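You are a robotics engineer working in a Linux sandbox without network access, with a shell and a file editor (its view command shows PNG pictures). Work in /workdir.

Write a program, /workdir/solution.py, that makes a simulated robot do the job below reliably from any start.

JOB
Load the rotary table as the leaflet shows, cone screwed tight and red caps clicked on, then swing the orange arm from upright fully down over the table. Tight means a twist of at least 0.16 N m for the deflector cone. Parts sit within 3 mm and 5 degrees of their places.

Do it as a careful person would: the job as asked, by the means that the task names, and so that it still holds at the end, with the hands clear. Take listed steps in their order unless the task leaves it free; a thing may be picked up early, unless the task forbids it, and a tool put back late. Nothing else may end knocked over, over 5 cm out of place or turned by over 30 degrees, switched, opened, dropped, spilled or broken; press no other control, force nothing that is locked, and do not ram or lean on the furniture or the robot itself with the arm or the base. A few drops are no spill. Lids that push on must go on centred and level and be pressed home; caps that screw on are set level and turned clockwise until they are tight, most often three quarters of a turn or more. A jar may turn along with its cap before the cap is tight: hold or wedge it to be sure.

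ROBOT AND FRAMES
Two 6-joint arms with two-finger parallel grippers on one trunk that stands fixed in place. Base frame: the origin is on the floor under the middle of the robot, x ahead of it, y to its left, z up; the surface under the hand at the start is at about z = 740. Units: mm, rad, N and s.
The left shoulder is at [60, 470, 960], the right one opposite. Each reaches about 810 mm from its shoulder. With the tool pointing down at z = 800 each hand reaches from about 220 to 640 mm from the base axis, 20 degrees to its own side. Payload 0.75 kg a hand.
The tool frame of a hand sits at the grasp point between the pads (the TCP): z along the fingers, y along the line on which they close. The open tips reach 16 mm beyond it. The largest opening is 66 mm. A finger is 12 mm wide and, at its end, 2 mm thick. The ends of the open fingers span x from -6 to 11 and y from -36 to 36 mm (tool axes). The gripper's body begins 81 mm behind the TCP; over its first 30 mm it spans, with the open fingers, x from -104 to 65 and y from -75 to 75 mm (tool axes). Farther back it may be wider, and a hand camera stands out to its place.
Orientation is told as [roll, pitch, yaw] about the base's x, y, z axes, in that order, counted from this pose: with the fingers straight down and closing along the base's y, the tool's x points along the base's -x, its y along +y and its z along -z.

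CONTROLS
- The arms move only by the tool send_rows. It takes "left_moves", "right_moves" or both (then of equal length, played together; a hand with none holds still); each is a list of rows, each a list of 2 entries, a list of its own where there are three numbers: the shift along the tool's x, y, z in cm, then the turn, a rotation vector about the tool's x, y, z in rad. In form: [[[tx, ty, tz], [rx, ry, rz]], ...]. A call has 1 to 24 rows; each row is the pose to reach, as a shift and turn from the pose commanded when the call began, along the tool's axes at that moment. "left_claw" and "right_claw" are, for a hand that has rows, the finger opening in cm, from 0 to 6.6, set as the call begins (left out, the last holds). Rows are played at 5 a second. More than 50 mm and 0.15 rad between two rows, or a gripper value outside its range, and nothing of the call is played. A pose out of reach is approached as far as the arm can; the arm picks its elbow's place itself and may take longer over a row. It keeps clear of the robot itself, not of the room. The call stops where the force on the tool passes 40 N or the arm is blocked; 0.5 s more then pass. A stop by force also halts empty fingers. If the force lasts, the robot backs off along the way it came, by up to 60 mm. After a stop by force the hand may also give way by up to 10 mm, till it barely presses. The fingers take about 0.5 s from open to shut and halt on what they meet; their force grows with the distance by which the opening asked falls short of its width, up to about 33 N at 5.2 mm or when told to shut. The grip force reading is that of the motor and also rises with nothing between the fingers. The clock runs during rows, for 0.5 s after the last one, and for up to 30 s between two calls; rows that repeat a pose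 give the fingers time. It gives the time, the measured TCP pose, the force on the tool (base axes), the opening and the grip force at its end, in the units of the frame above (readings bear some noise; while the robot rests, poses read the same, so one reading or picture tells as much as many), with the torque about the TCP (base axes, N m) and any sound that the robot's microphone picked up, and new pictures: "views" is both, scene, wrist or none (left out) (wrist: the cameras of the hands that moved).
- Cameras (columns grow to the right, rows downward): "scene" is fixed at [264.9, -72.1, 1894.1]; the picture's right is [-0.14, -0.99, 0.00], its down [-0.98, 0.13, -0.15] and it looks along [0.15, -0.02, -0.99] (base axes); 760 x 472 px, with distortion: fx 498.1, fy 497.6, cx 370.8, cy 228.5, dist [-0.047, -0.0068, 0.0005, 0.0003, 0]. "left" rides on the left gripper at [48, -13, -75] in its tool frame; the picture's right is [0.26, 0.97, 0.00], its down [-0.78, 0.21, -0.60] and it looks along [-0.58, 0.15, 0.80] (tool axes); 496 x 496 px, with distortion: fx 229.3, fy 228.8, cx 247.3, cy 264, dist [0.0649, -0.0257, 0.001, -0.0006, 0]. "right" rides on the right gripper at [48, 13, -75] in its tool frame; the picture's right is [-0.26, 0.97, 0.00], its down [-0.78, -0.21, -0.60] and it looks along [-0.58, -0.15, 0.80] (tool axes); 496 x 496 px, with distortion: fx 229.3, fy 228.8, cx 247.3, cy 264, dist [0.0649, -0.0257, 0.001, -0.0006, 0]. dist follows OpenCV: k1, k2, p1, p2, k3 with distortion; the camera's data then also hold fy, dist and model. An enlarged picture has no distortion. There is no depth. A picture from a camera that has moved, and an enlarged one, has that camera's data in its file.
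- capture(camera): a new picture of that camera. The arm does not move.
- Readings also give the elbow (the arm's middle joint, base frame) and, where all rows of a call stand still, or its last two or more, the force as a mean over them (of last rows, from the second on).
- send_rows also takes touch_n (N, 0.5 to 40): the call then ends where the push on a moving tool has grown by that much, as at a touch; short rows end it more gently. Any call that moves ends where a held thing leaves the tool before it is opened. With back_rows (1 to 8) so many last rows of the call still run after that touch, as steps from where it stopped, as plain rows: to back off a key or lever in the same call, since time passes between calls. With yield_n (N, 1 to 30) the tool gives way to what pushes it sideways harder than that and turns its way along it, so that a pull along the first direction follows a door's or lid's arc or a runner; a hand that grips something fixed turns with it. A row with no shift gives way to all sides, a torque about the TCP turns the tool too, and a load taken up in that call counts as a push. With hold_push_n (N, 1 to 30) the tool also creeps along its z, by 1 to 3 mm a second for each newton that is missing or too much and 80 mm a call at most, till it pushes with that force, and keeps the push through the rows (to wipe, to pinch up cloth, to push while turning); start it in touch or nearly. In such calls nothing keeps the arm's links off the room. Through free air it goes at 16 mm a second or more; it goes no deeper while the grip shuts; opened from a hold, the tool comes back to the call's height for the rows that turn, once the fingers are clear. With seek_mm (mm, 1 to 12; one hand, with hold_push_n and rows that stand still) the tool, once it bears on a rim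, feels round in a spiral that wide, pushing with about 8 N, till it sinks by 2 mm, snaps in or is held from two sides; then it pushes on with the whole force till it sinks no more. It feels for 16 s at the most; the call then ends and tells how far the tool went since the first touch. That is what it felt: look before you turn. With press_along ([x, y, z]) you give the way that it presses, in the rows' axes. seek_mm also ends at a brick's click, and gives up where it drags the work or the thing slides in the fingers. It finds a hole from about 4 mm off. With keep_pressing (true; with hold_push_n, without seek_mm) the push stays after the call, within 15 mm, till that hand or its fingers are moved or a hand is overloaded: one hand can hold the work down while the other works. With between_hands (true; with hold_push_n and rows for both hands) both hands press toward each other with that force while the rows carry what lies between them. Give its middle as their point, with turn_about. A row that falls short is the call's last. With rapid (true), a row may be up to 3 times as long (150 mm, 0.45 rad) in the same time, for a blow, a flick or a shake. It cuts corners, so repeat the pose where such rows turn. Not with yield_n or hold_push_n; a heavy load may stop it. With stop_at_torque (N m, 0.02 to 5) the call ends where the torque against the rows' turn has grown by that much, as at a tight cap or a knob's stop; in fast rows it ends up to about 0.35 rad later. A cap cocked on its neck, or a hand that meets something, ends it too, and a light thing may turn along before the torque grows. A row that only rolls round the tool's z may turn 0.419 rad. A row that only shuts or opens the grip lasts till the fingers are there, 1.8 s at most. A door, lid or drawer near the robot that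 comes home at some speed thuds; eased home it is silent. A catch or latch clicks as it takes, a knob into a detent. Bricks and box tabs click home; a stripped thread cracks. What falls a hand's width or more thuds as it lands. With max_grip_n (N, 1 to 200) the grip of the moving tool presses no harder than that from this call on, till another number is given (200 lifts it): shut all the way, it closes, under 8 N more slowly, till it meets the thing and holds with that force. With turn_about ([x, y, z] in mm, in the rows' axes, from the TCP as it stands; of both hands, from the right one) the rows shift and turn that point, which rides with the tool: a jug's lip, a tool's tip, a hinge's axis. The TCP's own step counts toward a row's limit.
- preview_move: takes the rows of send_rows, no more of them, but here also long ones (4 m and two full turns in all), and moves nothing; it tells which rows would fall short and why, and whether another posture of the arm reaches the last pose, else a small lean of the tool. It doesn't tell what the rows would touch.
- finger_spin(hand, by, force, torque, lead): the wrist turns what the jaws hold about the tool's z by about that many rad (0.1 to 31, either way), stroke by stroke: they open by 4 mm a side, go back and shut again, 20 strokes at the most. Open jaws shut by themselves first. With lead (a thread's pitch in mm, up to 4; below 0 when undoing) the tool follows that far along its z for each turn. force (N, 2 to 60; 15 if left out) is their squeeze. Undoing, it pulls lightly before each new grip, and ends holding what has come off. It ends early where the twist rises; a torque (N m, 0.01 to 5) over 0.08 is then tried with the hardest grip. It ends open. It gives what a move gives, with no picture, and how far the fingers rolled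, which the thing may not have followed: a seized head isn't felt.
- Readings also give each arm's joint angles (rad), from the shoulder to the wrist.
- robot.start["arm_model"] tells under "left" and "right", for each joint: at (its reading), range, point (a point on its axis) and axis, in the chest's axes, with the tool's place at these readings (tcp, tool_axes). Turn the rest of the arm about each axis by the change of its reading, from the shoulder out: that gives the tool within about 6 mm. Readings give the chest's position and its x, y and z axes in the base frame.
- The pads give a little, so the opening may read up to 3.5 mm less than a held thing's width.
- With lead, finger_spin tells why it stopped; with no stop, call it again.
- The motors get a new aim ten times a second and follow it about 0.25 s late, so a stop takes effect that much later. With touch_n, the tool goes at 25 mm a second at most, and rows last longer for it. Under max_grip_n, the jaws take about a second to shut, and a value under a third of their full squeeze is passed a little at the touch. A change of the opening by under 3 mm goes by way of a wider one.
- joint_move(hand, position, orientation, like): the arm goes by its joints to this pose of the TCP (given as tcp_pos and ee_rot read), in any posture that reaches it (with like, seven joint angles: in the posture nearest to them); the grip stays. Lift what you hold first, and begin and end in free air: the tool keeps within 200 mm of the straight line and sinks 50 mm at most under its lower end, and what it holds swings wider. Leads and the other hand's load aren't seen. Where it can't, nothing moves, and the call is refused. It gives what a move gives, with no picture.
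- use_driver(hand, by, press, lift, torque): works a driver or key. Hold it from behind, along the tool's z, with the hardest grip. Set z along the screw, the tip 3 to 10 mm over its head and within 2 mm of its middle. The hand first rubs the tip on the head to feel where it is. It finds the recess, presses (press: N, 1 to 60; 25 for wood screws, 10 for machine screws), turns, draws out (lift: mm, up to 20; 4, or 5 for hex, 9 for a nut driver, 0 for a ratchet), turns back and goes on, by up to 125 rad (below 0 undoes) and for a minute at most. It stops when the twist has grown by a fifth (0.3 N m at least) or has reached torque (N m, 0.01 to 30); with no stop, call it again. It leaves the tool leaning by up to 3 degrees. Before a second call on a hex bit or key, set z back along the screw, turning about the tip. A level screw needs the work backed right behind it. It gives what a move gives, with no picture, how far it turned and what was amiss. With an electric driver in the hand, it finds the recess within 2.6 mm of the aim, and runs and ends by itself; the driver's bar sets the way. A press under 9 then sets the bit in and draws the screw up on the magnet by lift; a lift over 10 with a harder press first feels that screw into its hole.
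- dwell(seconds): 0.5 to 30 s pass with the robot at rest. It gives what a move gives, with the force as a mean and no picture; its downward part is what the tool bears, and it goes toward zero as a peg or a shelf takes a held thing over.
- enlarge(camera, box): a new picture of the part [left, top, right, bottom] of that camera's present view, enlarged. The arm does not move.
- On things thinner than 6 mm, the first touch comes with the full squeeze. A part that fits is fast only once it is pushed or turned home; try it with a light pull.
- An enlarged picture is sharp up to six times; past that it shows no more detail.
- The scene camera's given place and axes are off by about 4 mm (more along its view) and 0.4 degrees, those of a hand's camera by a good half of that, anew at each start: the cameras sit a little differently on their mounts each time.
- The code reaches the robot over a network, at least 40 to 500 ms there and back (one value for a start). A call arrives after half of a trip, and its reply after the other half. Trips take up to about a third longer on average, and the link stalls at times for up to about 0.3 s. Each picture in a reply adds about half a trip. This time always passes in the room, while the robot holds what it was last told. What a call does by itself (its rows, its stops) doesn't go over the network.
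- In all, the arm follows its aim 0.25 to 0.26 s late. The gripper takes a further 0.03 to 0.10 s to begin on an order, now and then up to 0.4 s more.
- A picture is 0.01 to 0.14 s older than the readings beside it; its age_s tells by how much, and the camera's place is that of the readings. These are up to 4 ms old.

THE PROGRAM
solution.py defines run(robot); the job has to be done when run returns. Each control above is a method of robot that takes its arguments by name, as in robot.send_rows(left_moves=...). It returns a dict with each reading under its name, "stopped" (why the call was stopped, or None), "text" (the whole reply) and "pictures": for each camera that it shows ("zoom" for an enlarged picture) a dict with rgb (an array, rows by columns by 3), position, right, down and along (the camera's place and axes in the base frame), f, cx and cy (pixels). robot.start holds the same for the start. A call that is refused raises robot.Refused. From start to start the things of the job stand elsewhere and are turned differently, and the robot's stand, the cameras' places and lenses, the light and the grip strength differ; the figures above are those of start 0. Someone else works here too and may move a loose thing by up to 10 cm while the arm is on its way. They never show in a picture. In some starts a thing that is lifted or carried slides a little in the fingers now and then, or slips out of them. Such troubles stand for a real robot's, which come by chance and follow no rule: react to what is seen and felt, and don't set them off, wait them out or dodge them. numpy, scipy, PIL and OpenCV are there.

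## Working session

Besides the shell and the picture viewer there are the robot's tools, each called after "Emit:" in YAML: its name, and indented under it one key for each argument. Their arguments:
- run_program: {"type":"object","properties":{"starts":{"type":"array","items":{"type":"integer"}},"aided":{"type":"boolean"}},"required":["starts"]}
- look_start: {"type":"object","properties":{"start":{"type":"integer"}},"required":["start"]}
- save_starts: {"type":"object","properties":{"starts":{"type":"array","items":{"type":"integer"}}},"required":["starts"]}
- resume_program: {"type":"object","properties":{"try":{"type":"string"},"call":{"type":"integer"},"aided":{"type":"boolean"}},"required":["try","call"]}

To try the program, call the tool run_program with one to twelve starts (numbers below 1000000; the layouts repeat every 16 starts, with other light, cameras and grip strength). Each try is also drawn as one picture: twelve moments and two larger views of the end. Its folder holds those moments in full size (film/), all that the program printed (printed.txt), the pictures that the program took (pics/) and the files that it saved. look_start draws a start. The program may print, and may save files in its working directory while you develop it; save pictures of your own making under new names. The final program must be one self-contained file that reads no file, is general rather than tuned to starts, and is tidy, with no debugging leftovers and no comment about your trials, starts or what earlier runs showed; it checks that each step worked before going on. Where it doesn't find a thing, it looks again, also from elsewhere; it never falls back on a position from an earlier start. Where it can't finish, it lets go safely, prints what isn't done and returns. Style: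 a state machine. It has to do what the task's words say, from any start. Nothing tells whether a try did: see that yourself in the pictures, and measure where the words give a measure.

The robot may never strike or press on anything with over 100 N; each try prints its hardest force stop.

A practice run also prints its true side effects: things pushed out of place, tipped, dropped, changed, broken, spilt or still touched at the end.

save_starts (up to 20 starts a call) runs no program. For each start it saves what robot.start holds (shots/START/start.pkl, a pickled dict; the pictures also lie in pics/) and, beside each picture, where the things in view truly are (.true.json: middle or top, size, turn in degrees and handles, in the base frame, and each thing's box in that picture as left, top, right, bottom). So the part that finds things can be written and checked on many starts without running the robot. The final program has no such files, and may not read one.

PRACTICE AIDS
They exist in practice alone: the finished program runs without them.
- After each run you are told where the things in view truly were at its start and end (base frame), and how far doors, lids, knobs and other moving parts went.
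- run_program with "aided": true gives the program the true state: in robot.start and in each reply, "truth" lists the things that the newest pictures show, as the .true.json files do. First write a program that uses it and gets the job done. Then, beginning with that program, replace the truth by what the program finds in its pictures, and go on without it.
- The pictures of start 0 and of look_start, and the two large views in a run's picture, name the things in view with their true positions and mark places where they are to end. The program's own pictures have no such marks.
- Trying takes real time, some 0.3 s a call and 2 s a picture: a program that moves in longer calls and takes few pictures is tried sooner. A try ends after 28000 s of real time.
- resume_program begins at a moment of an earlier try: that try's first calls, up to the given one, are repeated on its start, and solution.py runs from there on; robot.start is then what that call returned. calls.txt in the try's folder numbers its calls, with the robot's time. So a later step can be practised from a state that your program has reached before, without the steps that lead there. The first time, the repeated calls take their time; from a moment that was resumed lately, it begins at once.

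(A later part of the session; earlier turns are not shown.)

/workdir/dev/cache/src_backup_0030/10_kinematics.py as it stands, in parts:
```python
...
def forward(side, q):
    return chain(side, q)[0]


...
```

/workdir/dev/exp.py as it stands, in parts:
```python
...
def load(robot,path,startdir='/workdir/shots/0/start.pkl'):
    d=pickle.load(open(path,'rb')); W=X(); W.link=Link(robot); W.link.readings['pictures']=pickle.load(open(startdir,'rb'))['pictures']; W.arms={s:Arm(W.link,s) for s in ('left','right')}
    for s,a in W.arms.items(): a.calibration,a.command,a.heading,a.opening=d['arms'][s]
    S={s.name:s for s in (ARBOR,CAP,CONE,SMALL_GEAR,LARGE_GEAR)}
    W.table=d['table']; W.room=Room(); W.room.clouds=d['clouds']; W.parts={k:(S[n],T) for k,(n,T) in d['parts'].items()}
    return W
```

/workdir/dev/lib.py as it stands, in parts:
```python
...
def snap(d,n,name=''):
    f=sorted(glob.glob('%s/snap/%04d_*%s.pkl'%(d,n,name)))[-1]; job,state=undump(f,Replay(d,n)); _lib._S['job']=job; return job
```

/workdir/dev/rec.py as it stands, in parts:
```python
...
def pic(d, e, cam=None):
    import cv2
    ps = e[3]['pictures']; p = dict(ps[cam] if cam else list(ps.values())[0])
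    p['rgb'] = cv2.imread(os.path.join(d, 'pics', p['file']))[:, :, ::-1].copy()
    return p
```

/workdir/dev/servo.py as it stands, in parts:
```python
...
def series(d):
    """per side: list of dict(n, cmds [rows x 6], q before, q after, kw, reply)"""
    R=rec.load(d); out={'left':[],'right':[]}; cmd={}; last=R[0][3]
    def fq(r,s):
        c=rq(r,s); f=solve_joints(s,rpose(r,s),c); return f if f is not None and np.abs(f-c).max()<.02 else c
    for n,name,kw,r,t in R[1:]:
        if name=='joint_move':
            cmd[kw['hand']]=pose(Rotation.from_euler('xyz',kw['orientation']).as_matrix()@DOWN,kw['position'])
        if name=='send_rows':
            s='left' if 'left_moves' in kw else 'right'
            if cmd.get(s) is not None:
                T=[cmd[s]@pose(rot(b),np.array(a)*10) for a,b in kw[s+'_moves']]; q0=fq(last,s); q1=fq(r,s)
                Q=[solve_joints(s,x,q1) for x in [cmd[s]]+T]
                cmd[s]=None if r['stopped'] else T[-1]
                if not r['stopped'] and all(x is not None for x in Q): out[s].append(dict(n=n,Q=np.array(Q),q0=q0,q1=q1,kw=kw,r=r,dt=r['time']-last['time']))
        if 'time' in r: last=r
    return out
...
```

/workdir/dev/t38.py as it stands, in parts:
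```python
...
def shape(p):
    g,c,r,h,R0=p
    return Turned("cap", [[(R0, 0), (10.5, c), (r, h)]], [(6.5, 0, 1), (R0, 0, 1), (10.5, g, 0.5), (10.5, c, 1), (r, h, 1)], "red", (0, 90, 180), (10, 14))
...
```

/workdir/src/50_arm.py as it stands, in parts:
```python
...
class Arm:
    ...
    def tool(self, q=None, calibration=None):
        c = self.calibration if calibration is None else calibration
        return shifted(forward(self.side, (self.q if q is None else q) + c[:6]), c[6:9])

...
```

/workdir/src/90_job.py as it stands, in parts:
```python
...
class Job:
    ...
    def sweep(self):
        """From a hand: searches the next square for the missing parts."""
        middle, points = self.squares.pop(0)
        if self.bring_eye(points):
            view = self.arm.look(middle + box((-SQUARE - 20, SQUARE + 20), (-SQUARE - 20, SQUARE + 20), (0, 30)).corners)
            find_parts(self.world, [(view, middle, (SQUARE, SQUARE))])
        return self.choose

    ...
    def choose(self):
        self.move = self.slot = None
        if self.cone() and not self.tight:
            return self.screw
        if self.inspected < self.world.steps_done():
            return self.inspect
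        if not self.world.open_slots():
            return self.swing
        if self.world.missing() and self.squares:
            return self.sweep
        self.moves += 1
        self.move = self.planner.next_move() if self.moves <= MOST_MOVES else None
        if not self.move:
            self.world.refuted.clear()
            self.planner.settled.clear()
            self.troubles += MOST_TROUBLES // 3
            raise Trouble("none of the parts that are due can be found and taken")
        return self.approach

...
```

```bash
cd /workdir; cat src/50_arm.py; cat dev/rec.py
```

```text
# ---------------------------------------------------------------- the arms

JOINT_STIFFNESS = np.array([43.0, 265.0, 227.0, 10.0, 37.0, 10.4])  # N m per rad
SAG_PER_TORQUE = np.array([0.0, 2.45, 1.9, 10.0, 3.0, 0.0]) * 1e-3
DEAD_BAND = np.array([3.2, 4.0, 7.0, 3.0, 4.0, 4.3]) * 1e-3
DEAD_BAND_PER_TORQUE = np.array([0.0, 1.25, 0.0, 0.0, 0.0, 0.0]) * 1e-3
FULL_OPENING = 66.0

# Calibration: joint offsets, shift of the shoulder, shift and turn of the camera on its mount.
CALIBRATION_SIGMA = np.r_[[0.02] * 3, [0.06] * 3, 10.0, 10.0, 2.0, [2.0] * 3, [0.004] * 3]


class Trouble(Exception):
    """A step did not go as it should."""


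class Link:
    """The robot, with its newest readings and the sounds so far kept."""

    def __init__(self, robot):
        self.robot = robot
        self.readings = dict(robot.start)
        self.heard = ""

    def call(self, control, **arguments):
        try:
            reply = getattr(self.robot, control)(**arguments)
        except self.robot.Refused as refusal:
            raise Trouble(f"{control} was refused: {refusal}") from None
        if "time" in reply:
            self.readings = reply
            self.heard += str(reply.get("heard") or "")
        return reply

    def picture(self, camera, window=None):
        if window is None:
            return View(self.call("capture", camera=camera)["pictures"][camera])
        return View(self.call("enlarge", camera=camera, box=[int(v) for v in window])["pictures"]["zoom"])


def gravity_torque(side, q):
    tool, points, axes = chain(side, q)
    bodies = [(1, 0.8, points[1] + 0.68 * (points[2] - points[1])),
              (2, 0.75, points[2] + 0.52 * (points[3] - points[2])),
              (4, 0.1, points[4] + 45 * tool[:3, 2]), (5, 0.85, apply(tool, [-12, 0, -95]))]
    torque = np.zeros(6)
    for last, mass, centre in bodies:
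        arm = centre - points
        torque += 9.81e-3 * mass * (arm[:, 0] * axes[:, 1] - arm[:, 1] * axes[:, 0]) * (np.arange(6) <= last)
    return torque


class Arm:
    """One arm. Poses are true poses in the world; q are motor angles."""

    def __init__(self, link, side):
        self.link, self.side = link, side
        self.lens = View(link.readings["pictures"][side])
        self.calibration = np.zeros(15)
        self.sightings = []
        self.command = None
        self.adrift = True  # whether the command is only roughly known, as after a stop
        self.heading = np.zeros(6)  # the side of its dead band that each joint last moved to
        self.opening = FULL_OPENING

    # What is read

    def read(self, name):
        return self.link.readings[f"{self.side}_{name}"]

    def read_pose(self):
        return pose(Rotation.from_euler("xyz", self.read("ee_rot")).as_matrix() @ DOWN, self.read("tcp_pos"))

    @property
    def q(self):
        coarse = np.delete(self.read("joint angles"), 2) * JOINT_SIGN[self.side]
        fine = solve_joints(self.side, self.read_pose(), coarse)
        return fine if fine is not None and np.abs(fine - coarse).max() < 0.02 else coarse

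    @property
    def width(self):
        return self.read("gripper_width")

    # Calibration

    def tool(self, q=None, calibration=None):
        c = self.calibration if calibration is None else calibration
        return shifted(forward(self.side, (self.q if q is None else q) + c[:6]), c[6:9])

    def mount(self, calibration=None):
        c = self.calibration if calibration is None else calibration
        return pose(rot(c[12:]), c[9:12]) @ nominal_mount(self.side)

    def joints(self, tool, near=None, spare=0.005):
        """Motor angles that put the tool at a pose with so much of their range to spare, or None."""
        q = solve_joints(self.side, shifted(tool, -self.calibration[6:9]), near)
        if q is None or joint_room(q - self.calibration[:6]) < spare or q[2] < 0.35 + 5 * spare:
            return None
        return q - self.calibration[:6]

    def learn(self, q, table, fit):
        """Takes in one sighting of the rotary table and fits the calibration anew."""
        noise = fit.spread + np.diag([0.3, 0.3, 0.3, 0.0012, 0.0012, 0.001]) ** 2
        self.sightings.append((q, inverse(table), fit.placed, np.linalg.cholesky(np.linalg.inv(noise)).T))
        self.sightings = self.sightings[:8] + self.sightings[8:][-8:]

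        def misfit(x):
            c = x * CALIBRATION_SIGMA
            mount, errors = self.mount(c), [x]
            for angles, to_table, placed, weight in self.sightings:
                error = to_table @ self.tool(angles, c) @ mount @ placed
                errors.append(weight @ np.r_[error[:3, 3], rotvec(error[:3, :3])])
            return np.concatenate(errors)

        x = least_squares(misfit, self.calibration / CALIBRATION_SIGMA, loss="soft_l1", f_scale=2.5,
                          max_nfev=12, xtol=1e-3).x
        self.calibration = x * CALIBRATION_SIGMA

    # Looking

    def look(self, points=None, zoom=4.0):
        """A picture from the hand, enlarged round the given world points; its eye is the true one."""
        window = None
        eye = self.tool() @ self.mount()
        if points is not None:
            pixels = np.clip(self.lens.pixels(apply(inverse(eye), points)), 0, self.lens.size)
            low, high = pixels.min(0), pixels.max(0)
            half = max((high - low).max(), self.lens.size[0] / zoom) / 2
            if half < 0.4 * self.lens.size[0]:
                middle = np.clip((low + high) / 2, half, self.lens.size - half)
                window = np.r_[middle - half, middle + half]
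        view = self.link.picture(self.side, window)
        read = solve_joints(self.side, view.eye @ inverse(nominal_mount(self.side)), self.q)
        view.q = self.q if read is None or np.abs(read - self.q).max() > 0.03 else (read + self.q) / 2
        view.tool = self.tool(view.q)
        view.eye = view.tool @ self.mount()
        view.fingers = [hull.moved(inverse(self.mount())) for hull in finger_hulls(self.width)]
        return view

    # Moving

    def jump(self, q):
        """Goes to a posture by the robot's own joint move, which also sets the command anew."""
        aim = q + self.lead(q, np.zeros(6))
        target = forward(self.side, aim)
        reply = self.link.call("joint_move", hand=self.side, position=target[:3, 3].tolist(),
                               orientation=Rotation.from_matrix(target[:3, :3] @ DOWN).as_euler("xyz").tolist(),
                               like=np.insert(aim * JOINT_SIGN[self.side], 2, 0.0).tolist())
        self.command, self.heading, self.adrift = target, np.zeros(6), False
        if reply["stopped"]:
            self.halted(True)
            raise Trouble(reply["stopped"])

    def halted(self, stopped):
        """Guesses the command when a move has ended early: a stop sets it to the measured pose."""
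        self.command = self.read_pose() if stopped else forward(self.side, self.q + self.lead(self.q, self.heading))
        self.heading, self.adrift = np.zeros(6), True

    def anchor(self):
        """Makes the command known again. The hand must be in free air."""
        if self.adrift:
            try:
                self.jump(self.q)
            except Trouble:
                self.halted(False)

    def send(self, commands, opening=None, turn=0.145, **options):
        """Plays commanded poses as rows that turn by no more than told. Returns why it ended early, or None."""
        rows = []
        for target in commands:
            last = rows[-1] if rows else self.command
            distance, angle = gap(last, target)
            parts = int(max(distance / 48, angle / turn)) + 1
            rows += [blend(last, target, (k + 1) / parts) for k in range(parts)]
        if opening is not None:
            self.opening = float(np.clip(opening, 0, FULL_OPENING))
            options[f"{self.side}_claw"] = self.opening / 10
        for first in range(0, len(rows), 24):
            chunk = rows[first:first + 24]
            steps = [inverse(self.command) @ target for target in chunk]
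            options[f"{self.side}_moves"] = [[(s[:3, 3] / 10).tolist(), rotvec(s[:3, :3]).tolist()] for s in steps]
            reply = self.link.call("send_rows", **options)
            ended = reply["stopped"] or next((key for key in reply if "out of reach" in key), None)
            if ended:
                self.halted(reply["stopped"])
                return ended
            self.command = pose(rot(rotvec(chunk[-1][:3, :3])), chunk[-1][:3, 3])
        return None

    def lead(self, q, heading):
        """How far the command must lie from q for the joints to come to rest there."""
        torque = gravity_torque(self.side, q)
        return heading * (DEAD_BAND + DEAD_BAND_PER_TORQUE * np.abs(torque)) - SAG_PER_TORQUE * torque

    def follow(self, path, speed=200.0, opening=None, push=None, rest=0, **options):
        """Goes through motor postures, making up for sag and friction.

        push is a force in N and the world point where it acts; it is built up at the last posture.
        """
        start = self.q
        nodes = np.array([start] + list(path))
        tools = [forward(self.side, q) for q in nodes]
        lengths = [max(d, 330 * a, 150 * np.abs(dq).max(), 1e-3)
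                   for (d, a), dq in zip(map(gap, tools, tools[1:]), np.diff(nodes, axis=0))]
        marks = np.r_[0, np.cumsum(np.divide(lengths, speed))]
        count = int(np.ceil(marks[-1] / 0.2))
        shares = np.r_[0.4, [1.0] * (count - 1), 0.5, 0.2] if count > 2 else np.ones(count)
        spots = np.cumsum(shares) / shares.sum() * marks[-1]
        postures = np.stack([np.interp(spots, marks, nodes[:, j]) for j in range(6)], 1)
        commands, before = [], start
        for q in postures:
            self.heading, before = np.clip(self.heading + (q - before) / 0.0008, -1, 1), q
            commands.append(q + self.lead(q, self.heading))
        if push is not None:
            force, point = push
            local = apply(tools[-1] @ inverse(self.tool(before)), point)
            bend = jacobian(self.side, before, local)[:3].T @ force / 1000 / JOINT_STIFFNESS
            count = int(np.ceil(np.linalg.norm(force) / 5))
            self.heading = np.clip(self.heading + bend / 0.0008, -1, 1)
            commands += [before + self.lead(before, self.heading) + bend * (k + 1) / count for k in range(count)]
        commands += commands[-1:] * rest
        return self.send([forward(self.side, q) for q in commands], opening, **options)

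    def fly(self, path, speeds, opening=None):
        """Goes through motor postures in free air. Where the wrist is straight it cannot follow rows, and goes by joint moves."""
        wrist = np.array([q[4] for q in [self.q, *path, path[-1]]])
        straight = (wrist[:-1] * wrist[1:] < 0) | (np.minimum(np.abs(wrist[:-1]), np.abs(wrist[1:])) < 0.15)
        for by_joints, legs in groupby(zip(straight, [*path, path[-1]], [*speeds, 60.0]), key=lambda leg: leg[0]):
            _, postures, paces = zip(*legs)
            if by_joints:
                for q in postures:
                    self.jump(q)
            elif ended := self.follow(postures, paces, opening, rest=1):
                raise Trouble(ended)
        if gap(self.tool(), self.tool(path[-1]))[0] > 12:
            self.halted(False)
            raise Trouble(f"the {self.side} arm is not where it was sent")

    def line_through(self, targets):
        """Motor postures along straight lines through poses."""
        path, start = [self.q], self.tool()
        for target in targets:
            distance, angle = gap(start, target)
            for share in np.linspace(0, 1, int(max(distance / 12, angle / 0.1)) + 2)[1:]:
                q = self.joints(blend(start, target, share), path[-1], -0.015)
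                if q is None or np.abs(q - path[-1]).max() > 0.9:
                    raise Trouble("a pose is out of reach")
                path.append(q)
            start = target
        return path[1:]

    def move(self, *targets, speed=80.0, **options):
        stopped = self.follow(self.line_through(targets), speed, **options)
        if stopped:
            raise Trouble(stopped)

    def come_to(self, *targets, point, slack, speed=60.0):
        """Moves, and then mends the last pose while a point of the tool is off by more than slack along x, y and z."""
        self.move(*targets, speed=speed, rest=1)
        for _ in range(2):
            error = apply(self.tool(), point) - apply(targets[-1], point)
            if np.linalg.norm(error / slack) > 1:
                self.move(shifted(targets[-1], -0.4 * np.clip(error, -3, 3)), speed=speed, rest=1)

    def press(self, force, point):
        """Presses down at a world point, from where the tool is."""
        stopped = self.follow([self.q], 30.0, push=(-force * UP, point), rest=1)
        if stopped:
            raise Trouble(stopped)

    def roll(self, angle, step, **options):
        """Turns the hand about its own axis, by step a row. Returns why it was stopped, or None."""
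        turns = np.linspace(0, angle, int(abs(angle) / step) + 2)[1:]
        return self.send([self.command @ pose(about_z(turn)) for turn in turns], turn=0.41, **options)

    def grip(self, force=200.0):
        self.send([self.command] * (3 if force > 33 else 5), 0.0, max_grip_n=force)

    def let_go(self, opening):
        """Takes the strain off what is held and opens the fingers."""
        self.follow([self.q], 30.0)
        self.send([self.command] * 3, opening)
"""Dev only: wraps the robot, records every call and reply."""
import pickle, time, os
class Rec:
    def __init__(s, robot):
        s.r = robot; s.start = robot.start; s.Refused = robot.Refused; s.n = 0
        s.f = open('rec.pkl', 'wb'); s.t0 = time.time()
        s._dump('start', {}, robot.start)
    def _dump(s, name, kw, rep):
        d = {k: v for k, v in rep.items() if k != 'pictures'}
        d['pictures'] = {c: {k: v for k, v in p.items() if k != 'rgb'} for c, p in rep.get('pictures', {}).items()}
        files = sorted(os.listdir('pics')) if d['pictures'] else []
        for c in d['pictures']:
            m = [f for f in files if f.endswith('_%s.png' % c)]
            d['pictures'][c]['file'] = max(m, key=lambda f: int(f.split('_')[0])) if m else None
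        pickle.dump((s.n, name, kw, d, time.time() - s.t0), s.f); s.f.flush()
    def __getattr__(s, name):
        fn = getattr(s.r, name)
        def call(**kw):
            rep = fn(**kw); s.n += 1
            s._dump(name, kw, rep)
            return rep
        return call
def load(d):
    out = []
    with open(os.path.join(d, 'rec.pkl'), 'rb') as f:
        while True:
            try: out.append(pickle.load(f))
            except Exception: break
    return out
def pic(d, e, cam=None):
    import cv2
    ps = e[3]['pictures']; p = dict(ps[cam] if cam else list(ps.values())[0])
    p['rgb'] = cv2.imread(os.path.join(d, 'pics', p['file']))[:, :, ::-1].copy()
    return p
```

```bash
cd /workdir/dev; export OMP_NUM_THREADS=1 OPENBLAS_NUM_THREADS=1; cat > t39.py <<'EOF'
from lib import *
d='/workdir/runs/026_start29'; R=rec.load(d)
job=snap(d,241,'approach'); T=job.world.table
for e in R[242:284]:
    r=e[3]
    if 'time' in r and e[1] not in('enlarge','capture'):
        a=job.arms[1]; job.link.readings=r
        print(e[0],e[1],'t%.1f'%r['time'],len(e[2].get('left_moves',[])),(a.tool()[:3,3]-T[:3,3]).round(),a.tool()[:3,2].round(2),'F',np.round(r['left_force']),'w',r['left_gripper_width'],r.get('stopped'),r.get('heard'),[k for k in r if 'reach' in k])
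    else: print(e[0],e[1],[p['file'] for p in r['pictures'].values()])
ims=[]
for n in (238,243,250,252,258,260,267,268,277,291):
    p=rec.pic(d,R[n]); im=cv2.resize(p['rgb'][:,:,::-1],None,fx=400/p['rgb'].shape[0],fy=400/p['rgb'].shape[0]); cv2.putText(im,str(n),(5,25),0,.8,(0,255,0),2); ims.append(im)
rows=[np.hstack(ims[:4]),np.hstack(ims[4:8]),np.hstack(ims[8:])]; W=max(r.shape[1] for r in rows)
cv2.imwrite('/tmp/a.jpg',np.vstack([np.pad(r,((0,0),(0,W-r.shape[1]),(0,0))) for r in rows]))
EOF
python3 t39.py
```

```text
242 send_rows t530.7 19 [123. 156.  24.] [ 0.65  0.   -0.76] F [0. 0. 1.] w 34.7 None None []
243 enlarge ['280_zoom.png']
244 send_rows t533.5 6 [118. 150.   2.] [ 0.66 -0.01 -0.75] F [-3.  2.  1.] w 34.7 None None []
245 send_rows t534.9 2 [119. 155.  -1.] [ 0.66  0.   -0.75] F [ 8. -6. -3.] w 34.7 None None []
246 send_rows t537.1 6 [119. 153. -24.] [ 0.66  0.   -0.75] F [-4.  4.  2.] w 34.7 None None []
247 send_rows t543.4 3 [119. 151. -24.] [ 0.66 -0.   -0.75] F [-0.  1.  2.] w 22.6 None None []
248 send_rows t545.7 7 [118. 154.  18.] [ 0.65  0.   -0.76] F [ 7. -7. -5.] w 22.2 None None []
249 send_rows t551.5 24 [-151.   54.   15.] [-0.19 -0.63 -0.76] F [ 1. -0.  1.] w 19.6 None None []
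250 enlarge ['288_zoom.png']
251 send_rows t555.3 10 [-152.   50.   18.] [ 0.16 -0.27 -0.95] F [-2.  5. -0.] w 19.6 None None []
252 enlarge ['290_zoom.png']
253 send_rows t557.8 5 [-152.   52.  -16.] [ 0.16 -0.27 -0.95] F [-1.  1.  1.] w 19.6 None None []
254 send_rows t559.5 4 [-151.   52.  -21.] [ 0.16 -0.28 -0.95] F [-0.  2.  9.] w 19.6 None None []
255 send_rows t560.6 1 [-151.   52.  -21.] [ 0.16 -0.28 -0.95] F [-0.  2.  5.] w 19.6 None None []
256 send_rows t562.1 3 [-152.   53.  -24.] [ 0.15 -0.27 -0.95] F [-1.  2.  0.] w 34.7 None None []
257 send_rows t564.2 6 [-151.   50.   17.] [ 0.16 -0.28 -0.95] F [ 0. -1. -4.] w 34.7 None None []
258 enlarge ['297_zoom.png']
259 send_rows t598.4 14 [-17. 368.  56.] [-0.19  0.69 -0.7 ] F [ 0. -0.  1.] w 25.7 None None []
260 enlarge ['300_zoom.png']
261 send_rows t601.2 6 [-16. 369.  32.] [-0.19  0.69 -0.7 ] F [ 2. -0.  1.] w 25.7 None None []
262 send_rows t603.3 6 [-16. 368.   8.] [-0.19  0.69 -0.7 ] F [-4.  3.  2.] w 25.7 None None []
263 send_rows t605.0 3 [-16. 368.   8.] [-0.19  0.69 -0.7 ] F [-3.  2.  2.] w 10.5 None None []
264 send_rows t607.3 7 [-15. 368.  56.] [-0.19  0.69 -0.7 ] F [ 3. -3. -4.] w 10.5 None None []
265 send_rows t613.1 24 [116.  68.  93.] [ 0.42 -0.63 -0.65] F [-3.  4.  1.] w 10.5 None None []
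266 send_rows t614.8 4 [115.  68.  28.] [ 0.42 -0.63 -0.65] F [-2.  1.  1.] w 10.5 None None []
267 enlarge ['307_zoom.png']
268 enlarge ['308_zoom.png']
269 send_rows t618.0 3 [118.  71.  16.] [ 0.43 -0.63 -0.65] F [-6.  4.  2.] w 10.5 None None []
270 send_rows t619.5 3 [119.  72.   3.] [ 0.43 -0.63 -0.65] F [-6.  4.  2.] w 10.5 None None []
271 send_rows t620.8 2 [116.  67.   5.] [ 0.43 -0.63 -0.65] F [ 3. -3. -3.] w 10.5 None None []
272 send_rows t622.1 2 [119.  72.   3.] [ 0.43 -0.63 -0.65] F [ 7. -6. -4.] w 10.5 None None []
273 send_rows t626.0 15 [114. 105.   4.] [ 0.42 -0.63 -0.65] F [ 7. -6. -4.] w 10.5 None None []
274 send_rows t627.5 3 [113.  98.  28.] [ 0.42 -0.63 -0.65] F [ 1. -0. -4.] w 10.5 None None []
275 send_rows t633.3 24 [-15. 359.  93.] [-0.18  0.66 -0.73] F [ 6. -6. -2.] w 10.5 None None []
276 send_rows t635.0 4 [-18. 366.  46.] [-0.19  0.69 -0.7 ] F [ 0. -1.  2.] w 10.5 None None []
277 enlarge ['318_zoom.png']
278 send_rows t637.7 5 [-17. 367.  17.] [-0.2   0.69 -0.7 ] F [-5.  4.  1.] w 10.5 None None []
279 send_rows t639.4 4 [-17. 367.  11.] [-0.19  0.69 -0.69] F [ 1.  0. 11.] w 10.5 None None []
280 send_rows t640.5 1 [-17. 367.  11.] [-0.19  0.69 -0.69] F [ 1. -2.  7.] w 10.5 None None []
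281 send_rows t642.0 3 [-19. 367.   8.] [-0.2   0.69 -0.69] F [ 1. -1.  2.] w 25.9 None None []
282 send_rows t644.1 6 [-17. 367.  49.] [-0.19  0.69 -0.69] F [ 2. -1. -3.] w 25.9 None None []
283 enlarge ['324_zoom.png']
```

View /tmp/a.jpg

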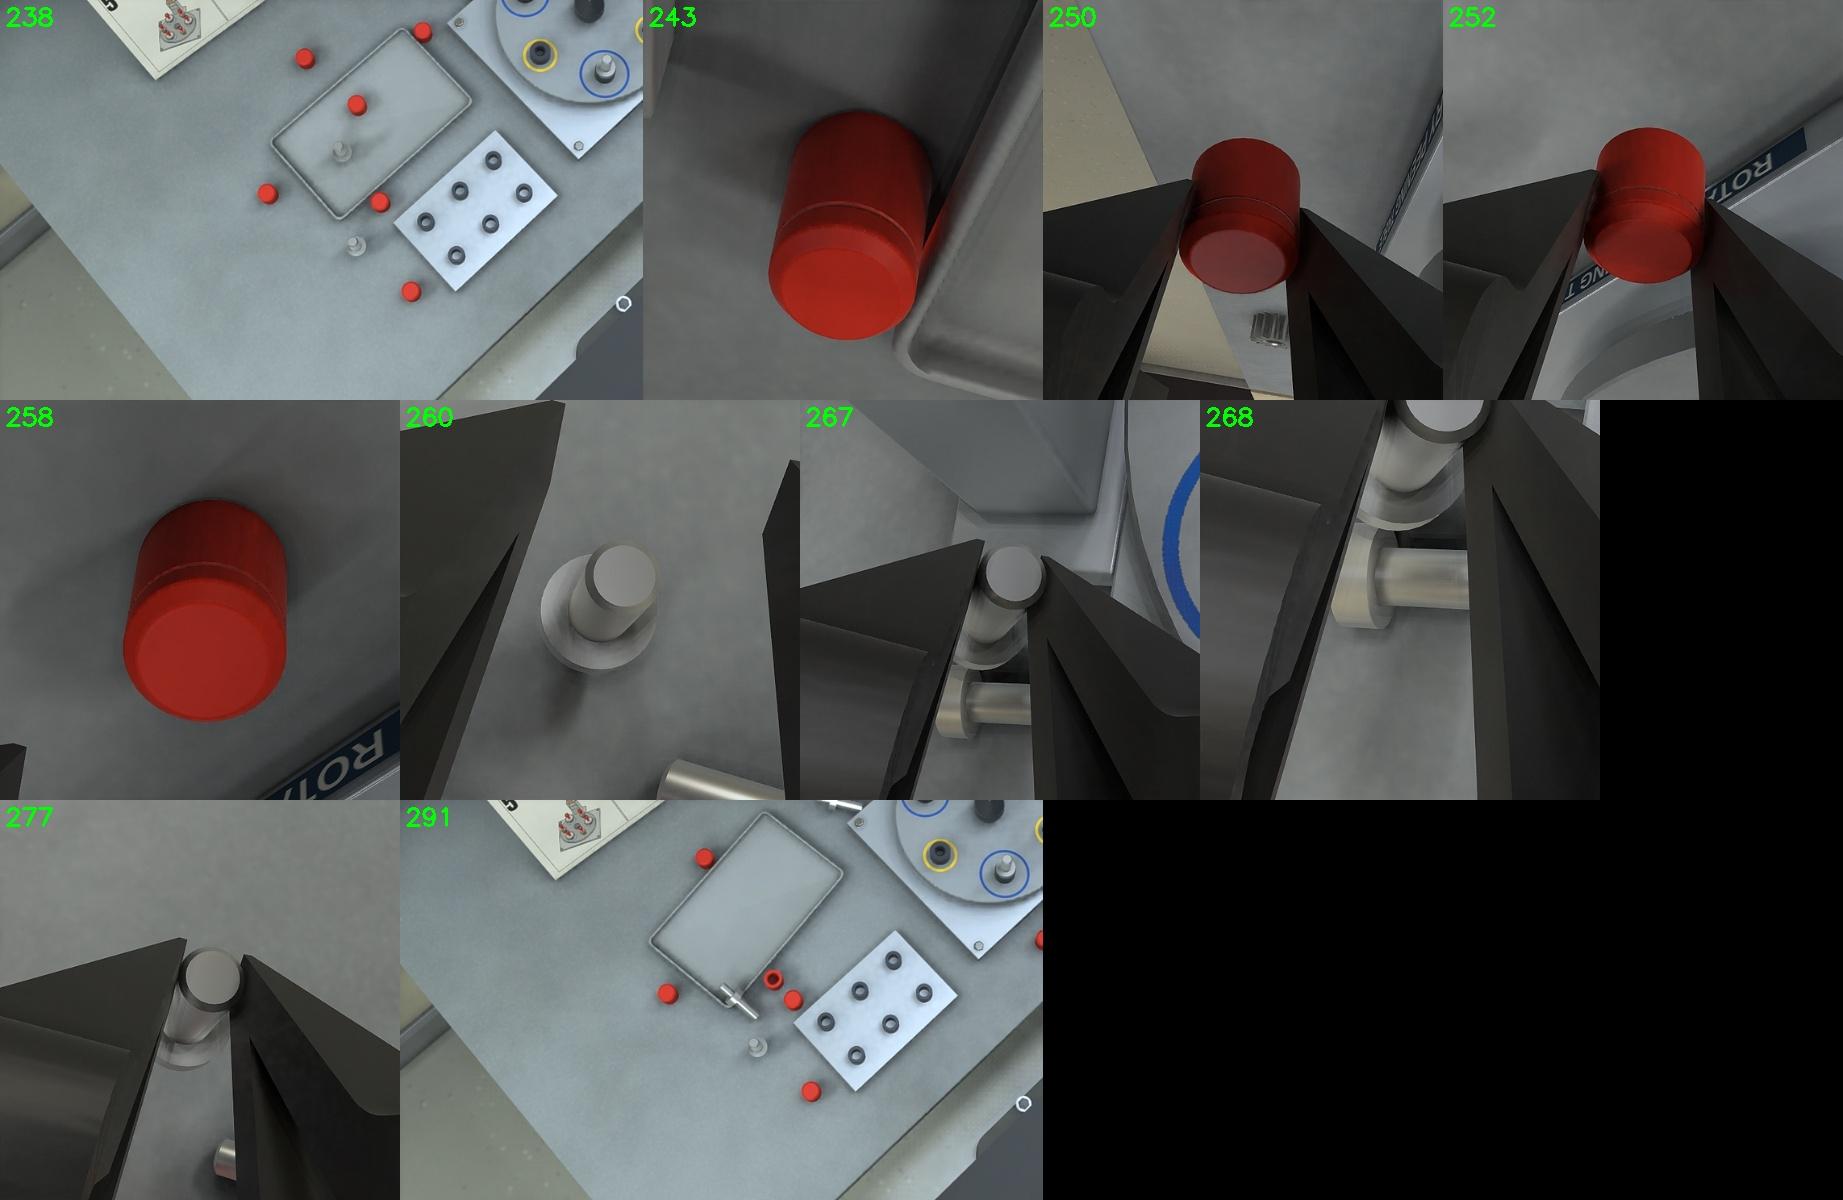

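```bash
cd /workdir; grep -H "left the\|not where it was seen\|not where it was put" runs/0{17,18,19,20,21,22,23,24,25,26}*/log.txt | cut -c1-170; cd dev; export OMP_NUM_THREADS=1 OPENBLAS_NUM_THREADS=1; cat > t40.py <<'EOF'
import rec,glob,re,collections,numpy as np
W=collections.defaultdict(list)
for d in sorted(glob.glob('/workdir/runs/02[3-6]_*')):
    R=rec.load(d); cur=None
    for l in open(d+'/log.txt'):
        m=re.match(r'\[(\d+) \d+\] (\w+) (.*)',l)
        if not m: continue
        if m[2]=='APPROACH': g=re.match(r'(\w+) ([a-z ]+) at .* tilt (\d+)',m[3]); cur=(g[1],g[2],int(g[3])>20,'TIGHT' in l)
        if m[2]=='PICK': st=int(m[1]); got=False
        if m[2] in('CARRY','PUSH') and cur and not got:
            got=True; W[cur[1:]].append([R[int(m[1])-k][3].get(cur[0]+'_gripper_width') for k in (1,0)])
for k,v in W.items(): v=np.array(v); print(k,len(v),'shut',np.percentile(v[:,0],[0,5,50,95,100]).round(1),'lifted',np.percentile(v[:,1],[0,5,50,95,100]).round(1))
R=rec.load('/workdir/runs/026_start29')
for n in (154,191): print(R[n][3]['text'][:300])
print([ (e[0],e[1],round(e[4])) for e in R[::300]])
EOF
python3 t40.py; grep -n -B6 -A2 "not where it was sent" ../runs/026_start29/log.txt | cut -c1-160 | head -30
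```

```text
runs/019_start2/log.txt:[181 540] !! check: the arbor is not where it was put
runs/019_start2/log.txt:[213 587] !! approach: the arbor is not where it was seen
runs/021_start1/log.txt:[85 184] !! pick: stopped in row 4 (right hand): the held thing left the tool; the commanded pose is now the measured one
runs/021_start14/log.txt:[237 500] !! check: the arbor is not where it was put
runs/021_start14/log.txt:[251 532] !! approach: the arbor is not where it was seen
runs/021_start14/log.txt:[311 718] !! approach: the arbor is not where it was seen
runs/021_start14/log.txt:[997 3111] !! approach: the arbor is not where it was seen
runs/023_start14/log.txt:[77 160] !! approach: the cone is not where it was seen
runs/023_start6/log.txt:[335 596] !! pick: stopped in row 6 (right hand): the held thing left the tool; the commanded pose is now the measured one
runs/024_start0/log.txt:[499 925] !! approach: the cap is not where it was seen
runs/025_start15/log.txt:[86 220] !! pick: stopped in row 6 (right hand): the held thing left the tool; the commanded pose is now the measured one
runs/026_start29/log.txt:[154 347] !! pick: stopped in row 7 (right hand): the held thing left the tool; the commanded pose is now the measured one
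runs/026_start29/log.txt:[191 407] !! carry: stopped in row 11 (right hand): the held thing left the tool; the commanded pose is now the measured one
('cap', False, False) 88 shut [19.3 19.5 19.9 20.2 22.6] lifted [19.3 19.6 19.9 20.2 22.2]
('large gear', False, True) 1 shut [52.6 52.6 52.6 52.6 52.6] lifted [51.4 51.4 51.4 51.4 51.4]
('cone', False, False) 13 shut [34.4 34.6 35.2 35.6 35.7] lifted [34.4 34.4 35.2 35.6 35.7]
('arbor', False, False) 79 shut [10.3 10.5 10.8 11.  11.2] lifted [10.3 10.5 10.8 11.  11.2]
('large gear', False, False) 36 shut [50.8 50.9 51.1 51.6 51.8] lifted [50.8 50.8 51.1 51.6 51.8]
('small gear', False, False) 36 shut [30.5 30.6 30.8 31.1 31.2] lifted [30.5 30.6 30.8 31.1 31.2]
('small gear', False, True) 2 shut [31.4 31.4 31.6 31.8 31.8] lifted [31.1 31.1 31.2 31.3 31.3]
('cap', False, True) 1 shut [19.6 19.6 19.6 19.6 19.6] lifted [19.6 19.6 19.6 19.6 19.6]
('arbor', True, False) 7 shut [10.8 10.8 10.9 11.  11. ] lifted [10.8 10.8 10.9 11.  11. ]
('arbor', True, True) 1 shut [10.9 10.9 10.9 10.9 10.9] lifted [10.9 10.9 10.9 10.9 10.9]
time: 346.6
left_tcp_pos: [30.4, 233.7, 1100.5]
left_ee_rot: [0.0, 0.002, -1.499]
left_force: [0.6, -0.3, 0.1]
left_wrist_torque: [0.01, 0.0, -0.01]
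left_gripper_width: 66.0
left_grip_force: 0.1
left_joint angles: [1.695, -0.389, 0.0, 1.826, 0.0, 1.707, 0.194]
left_elbow: [64.8, 530.0, 1261.8]
right
time: 407.3
left_tcp_pos: [30.4, 233.7, 1100.5]
left_ee_rot: [0.0, 0.002, -1.499]
left_force: [-0.8, -0.2, 0.0]
left_wrist_torque: [-0.04, 0.0, 0.03]
left_gripper_width: 66.0
left_grip_force: 0.1
left_joint angles: [1.695, -0.389, 0.0, 1.826, 0.0, 1.707, 0.194]
left_elbow: [64.8, 530.0, 1261.8]
righ
[(0, 'start', 0), (300, 'send_rows', 793), (600, 'send_rows', 1608), (900, 'send_rows', 2380), (1200, 'send_rows', 3274), (1500, 'send_rows', 4283), (1800, 'enlarge', 5345), (2100, 'enlarge', 6208), (2400, 'send_rows', 7111), (2700, 'enlarge', 8037), (3000, 'enlarge', 8876), (3300, 'send_rows', 9881), (3600, 'send_rows', 10743)]
959-[939 3032]   missing ['arbor'] low [('arbor', 0.22, [125.0, 134.0, -38.0]), ('arbor', 0.4, [-20.0, 378.0, -20.0]), ('large gear', 0.41, [216.0, -78.0, -40.0
960-[939 3032] CHOOSE 
961-[939 3032] SWEEP 
962-[941 3038]   missing ['arbor'] low [('arbor', 0.22, [125.0, 134.0, -38.0]), ('arbor', 0.4, [-20.0, 378.0, -20.0]), ('large gear', 0.41, [216.0, -78.0, -40.0
963-[941 3038] CHOOSE 
964-[941 3038] SWEEP 
965:[942 3045] !! sweep: the right arm is not where it was sent
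966-[942 3045]   missing ['arbor'] low [('arbor', 0.22, [125.0, 134.0, -38.0]), ('arbor', 0.4, [-20.0, 378.0, -20.0]), ('large gear', 0.41, [216.0, -78.0, -40.0
967-[942 3045] RECOVER 
--
1760-[1616 5676]   there cap [493.05 193.01 754.3 ] 0.55 True
1761-[1616 5676]   there arbor [586.58  13.39 749.1 ] 0.21 True
1762-[1616 5676]   cpu 20
1763-[1616 5676]   missing ['arbor'] low [('arbor', 0.35, [123.0, 135.0, -39.0]), ('arbor', 0.4, [-20.0, 378.0, -20.0]), ('large gear', 0.41, [216.0, -78.0, -40
1764-[1616 5676] CHOOSE 
1765-[1616 5676] SWEEP 
1766:[1617 5708] !! sweep: the right arm is not where it was sent
1767-[1617 5708]   missing ['arbor'] low [('arbor', 0.35, [123.0, 135.0, -39.0]), ('arbor', 0.4, [-20.0, 378.0, -20.0]), ('large gear', 0.41, [216.0, -78.0, -40
1768-[1617 5708] RECOVER 
--
2351-[2078 7538] CHOOSE 
2352-[2078 7538] SWEEP 
2353-[2081 7552]   cpu 5
2354-[2081 7552]   missing ['arbor'] low [('arbor', 0.22, [125.0, 134.0, -38.0]), ('arbor', 0.4, [-20.0, 378.0, -20.0]), ('large gear', 0.41, [216.0, -78.0, -40
2355-[2081 7552] CHOOSE 
2356-[2081 7552] SWEEP 
2357:[2083 7569] !! sweep: the right arm is not where it was sent
2358-[2083 7569]   missing ['arbor'] low [('arbor', 0.22, [125.0, 134.0, -38.0]), ('arbor', 0.4, [-20.0, 378.0, -20.0]), ('large gear', 0.41, [216.0, -78.0, -40
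2359-[2083 7569] RECOVER 
--grep: runs/018*/log.txt: No such file or directory
grep: runs/022*/log.txt: No such file or directory
```

```bash
cd /workdir/dev; export OMP_NUM_THREADS=1 OPENBLAS_NUM_THREADS=1; cat > t41.py <<'EOF'
from lib import *
d='/workdir/runs/026_start29'; R=rec.load(d)
for n0,n in ((941,942),(1616,1617),(2081,2083)):
    job=snap(d,n0,'sweep'); a=job.arms[0]; 
    for k in range(n0-1,n+1):
        e=R[k]
        if e[1]=='send_rows': print(k,len(e[2]['right_moves']),e[3]['right_joint angles'],e[3]['right_tcp_pos'],e[3]['right_force'],[l for l in e[3]['text'].split('\n') if not l.startswith(('left','right_','time','chest'))])
    def fly(path,speeds,opening=None): print('goal',np.round(path[-1],2),forward('right',path[-1])[:3,3]); print(np.round(path,2)[-6:]); raise SystemExit
    a.fly=fly; a.anchor=lambda:None
    try: job.sweep()
    except SystemExit: pass
EOF
python3 t41.py; cat ../src/10_kinematics.py | sed -n 60,138p
```

```text
940 15 [0.997, 0.99, 0.0, 0.567, -0.524, 1.513, 0.782] [468.2, -22.8, 906.5] [-5.1, -7.3, -0.1] ["right joints allow a turn about the tool's z of: [2.269, -3.84]", 'stops so far: 3, the hardest at 40 N']
942 20 [0.164, 0.89, 0.0, 0.689, 0.328, 1.082, -0.595] [705.0, -305.8, 931.8] [1.7, -0.5, 2.2] ["right joints allow a turn about the tool's z of: [3.665, -2.443]", 'stops so far: 3, the hardest at 40 N']
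goal [ 0.17  0.92  0.69  0.34  1.08 -0.59] [ 703.12 -303.17  914.68]
[[ 0.16  0.82  0.73  0.34  1.14 -0.59]
 [ 0.16  0.86  0.67  0.33  1.16 -0.57]
 [ 0.16  0.89  0.61  0.32  1.18 -0.56]
 [ 0.17  0.92  0.55  0.32  1.2  -0.55]
 [ 0.17  0.92  0.62  0.33  1.14 -0.57]
 [ 0.17  0.92  0.69  0.34  1.08 -0.59]]
1617 24 [0.11, 0.915, 0.0, 1.189, 1.23, 1.021, -2.005] [632.3, -245.3, 842.1] [-4.5, -0.8, 1.5] ["right joints allow a turn about the tool's z of: [5.061, -1.047]", 'stops so far: 8, the hardest at 46 N']
goal [ 0.12  0.92  1.15  1.24  1.03 -1.99] [ 638.17 -238.48  850.46]
[[ 0.1   0.74  1.31  1.22  1.05 -1.98]
 [ 0.11  0.77  1.25  1.21  1.06 -1.95]
 [ 0.11  0.8   1.2   1.2   1.06 -1.92]
 [ 0.12  0.83  1.14  1.18  1.07 -1.88]
 [ 0.12  0.88  1.14  1.21  1.05 -1.94]
 [ 0.12  0.92  1.15  1.24  1.03 -1.99]]
def wrap(angle):
    return (angle + np.pi) % (2 * np.pi) - np.pi


def about_z(a):
    c, s = np.cos(a), np.sin(a)
    return np.array([[c, -s, 0], [s, c, 0], [0, 0, 1.0]])


def about_y(a):
    c, s = np.cos(a), np.sin(a)
    return np.array([[c, 0, s], [0, 1.0, 0], [-s, 0, c]])


def hand_axes(yaw, lean=0.0):
    """Tool axes for a heading; with lean > 0 the fingers point forward along it."""
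    return about_z(yaw) @ about_y(-lean) @ DOWN


# ---------------------------------------------------------------- kinematics

UPPER_ARM = np.array([59.55, 0.0, 300.0])
FOREARM = 300.0
WRIST_TO_TCP = 199.7
JOINT_LOW = np.array([-3.054, -1.815, 0.035, -3.054, -1.833, -3.054])
JOINT_HIGH = np.array([3.054, 1.222, 3.107, 3.054, 2.199, 3.054])
SHOULDER = {"left": np.array([60.0, 470.0, 960.0]), "right": np.array([60.0, -470.0, 960.0])}
JOINT_SIGN = {"left": np.array([-1, 1, 1, -1, 1, -1.0]), "right": np.ones(6)}


def chain(side, q):
    """Tool pose, and a point on and the direction of each joint's axis."""
    r1 = about_z(q[0])
    r2 = r1 @ about_y(q[1])
    r3 = r2 @ about_y(q[2])
    r4 = r3 @ about_z(q[3])
    r5 = r4 @ about_y(q[4])
    shoulder = SHOULDER[side]
    elbow = shoulder + r2 @ UPPER_ARM
    wrist = elbow + r3[:, 2] * FOREARM
    tool = pose(r5 @ about_z(q[5]), wrist + r5[:, 2] * WRIST_TO_TCP)
    points = np.array([shoulder, shoulder, elbow, wrist, wrist, wrist])
    axes = np.array([UP, r1[:, 1], r1[:, 1], r3[:, 2], r4[:, 1], r5[:, 2]])
    return tool, points, axes


def forward(side, q):
    return chain(side, q)[0]


def jacobian(side, q, point=None):
    tool, points, axes = chain(side, q)
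    point = tool[:3, 3] if point is None else point
    return np.vstack([np.cross(axes, point - points).T, axes.T])


def solve_joints(side, tool, near=None):
    """Elbow-up joint angles for a tool pose, or None where it is out of reach."""
    wrist = tool[:3, 3] - tool[:3, 2] * WRIST_TO_TCP - SHOULDER[side]
    upper, span = np.linalg.norm(UPPER_ARM), np.linalg.norm(wrist)
    cosine = (span ** 2 - upper ** 2 - FOREARM ** 2) / (2 * upper * FOREARM)
    if abs(cosine) >= 1:
        return None
    bend, crank = np.arccos(cosine), np.arctan2(UPPER_ARM[0], UPPER_ARM[2])
    q1 = np.arctan2(wrist[1], wrist[0])
    q2 = (np.arctan2(np.hypot(wrist[0], wrist[1]), wrist[2]) - crank
          - np.arctan2(FOREARM * np.sin(bend), upper + FOREARM * np.cos(bend)))
    q3 = bend + crank
    m = (about_z(q1) @ about_y(q2 + q3)).T @ tool[:3, :3]
    q = np.array([q1, q2, q3, np.arctan2(m[1, 2], m[0, 2]), np.arccos(np.clip(m[2, 2], -1, 1)),
                  np.arctan2(m[2, 1], -m[2, 0])])
    if abs(q[3] - (0.0 if near is None else near[3])) > np.pi / 2:
        q[3:] = wrap(q[3] + np.pi), -q[4], wrap(q[5] + np.pi)
    return q


def joint_room(q):
    """How far the nearest joint is from the end of its range."""
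    return min((q - JOINT_LOW).min(), (JOINT_HIGH - q).min())Traceback (most recent call last):
  File "/workdir/dev/t41.py", line 7, in <module>
    if e[1]=='send_rows': print(k,len(e[2]['right_moves']),e[3]['right_joint angles'],e[3]['right_tcp_pos'],e[3]['right_force'],[l for l in e[3]['text'].split('\n') if not l.startswith(('left','right_','time','chest'))])
                                      ~~~~^^^^^^^^^^^^^^^
KeyError: 'right_moves'
```

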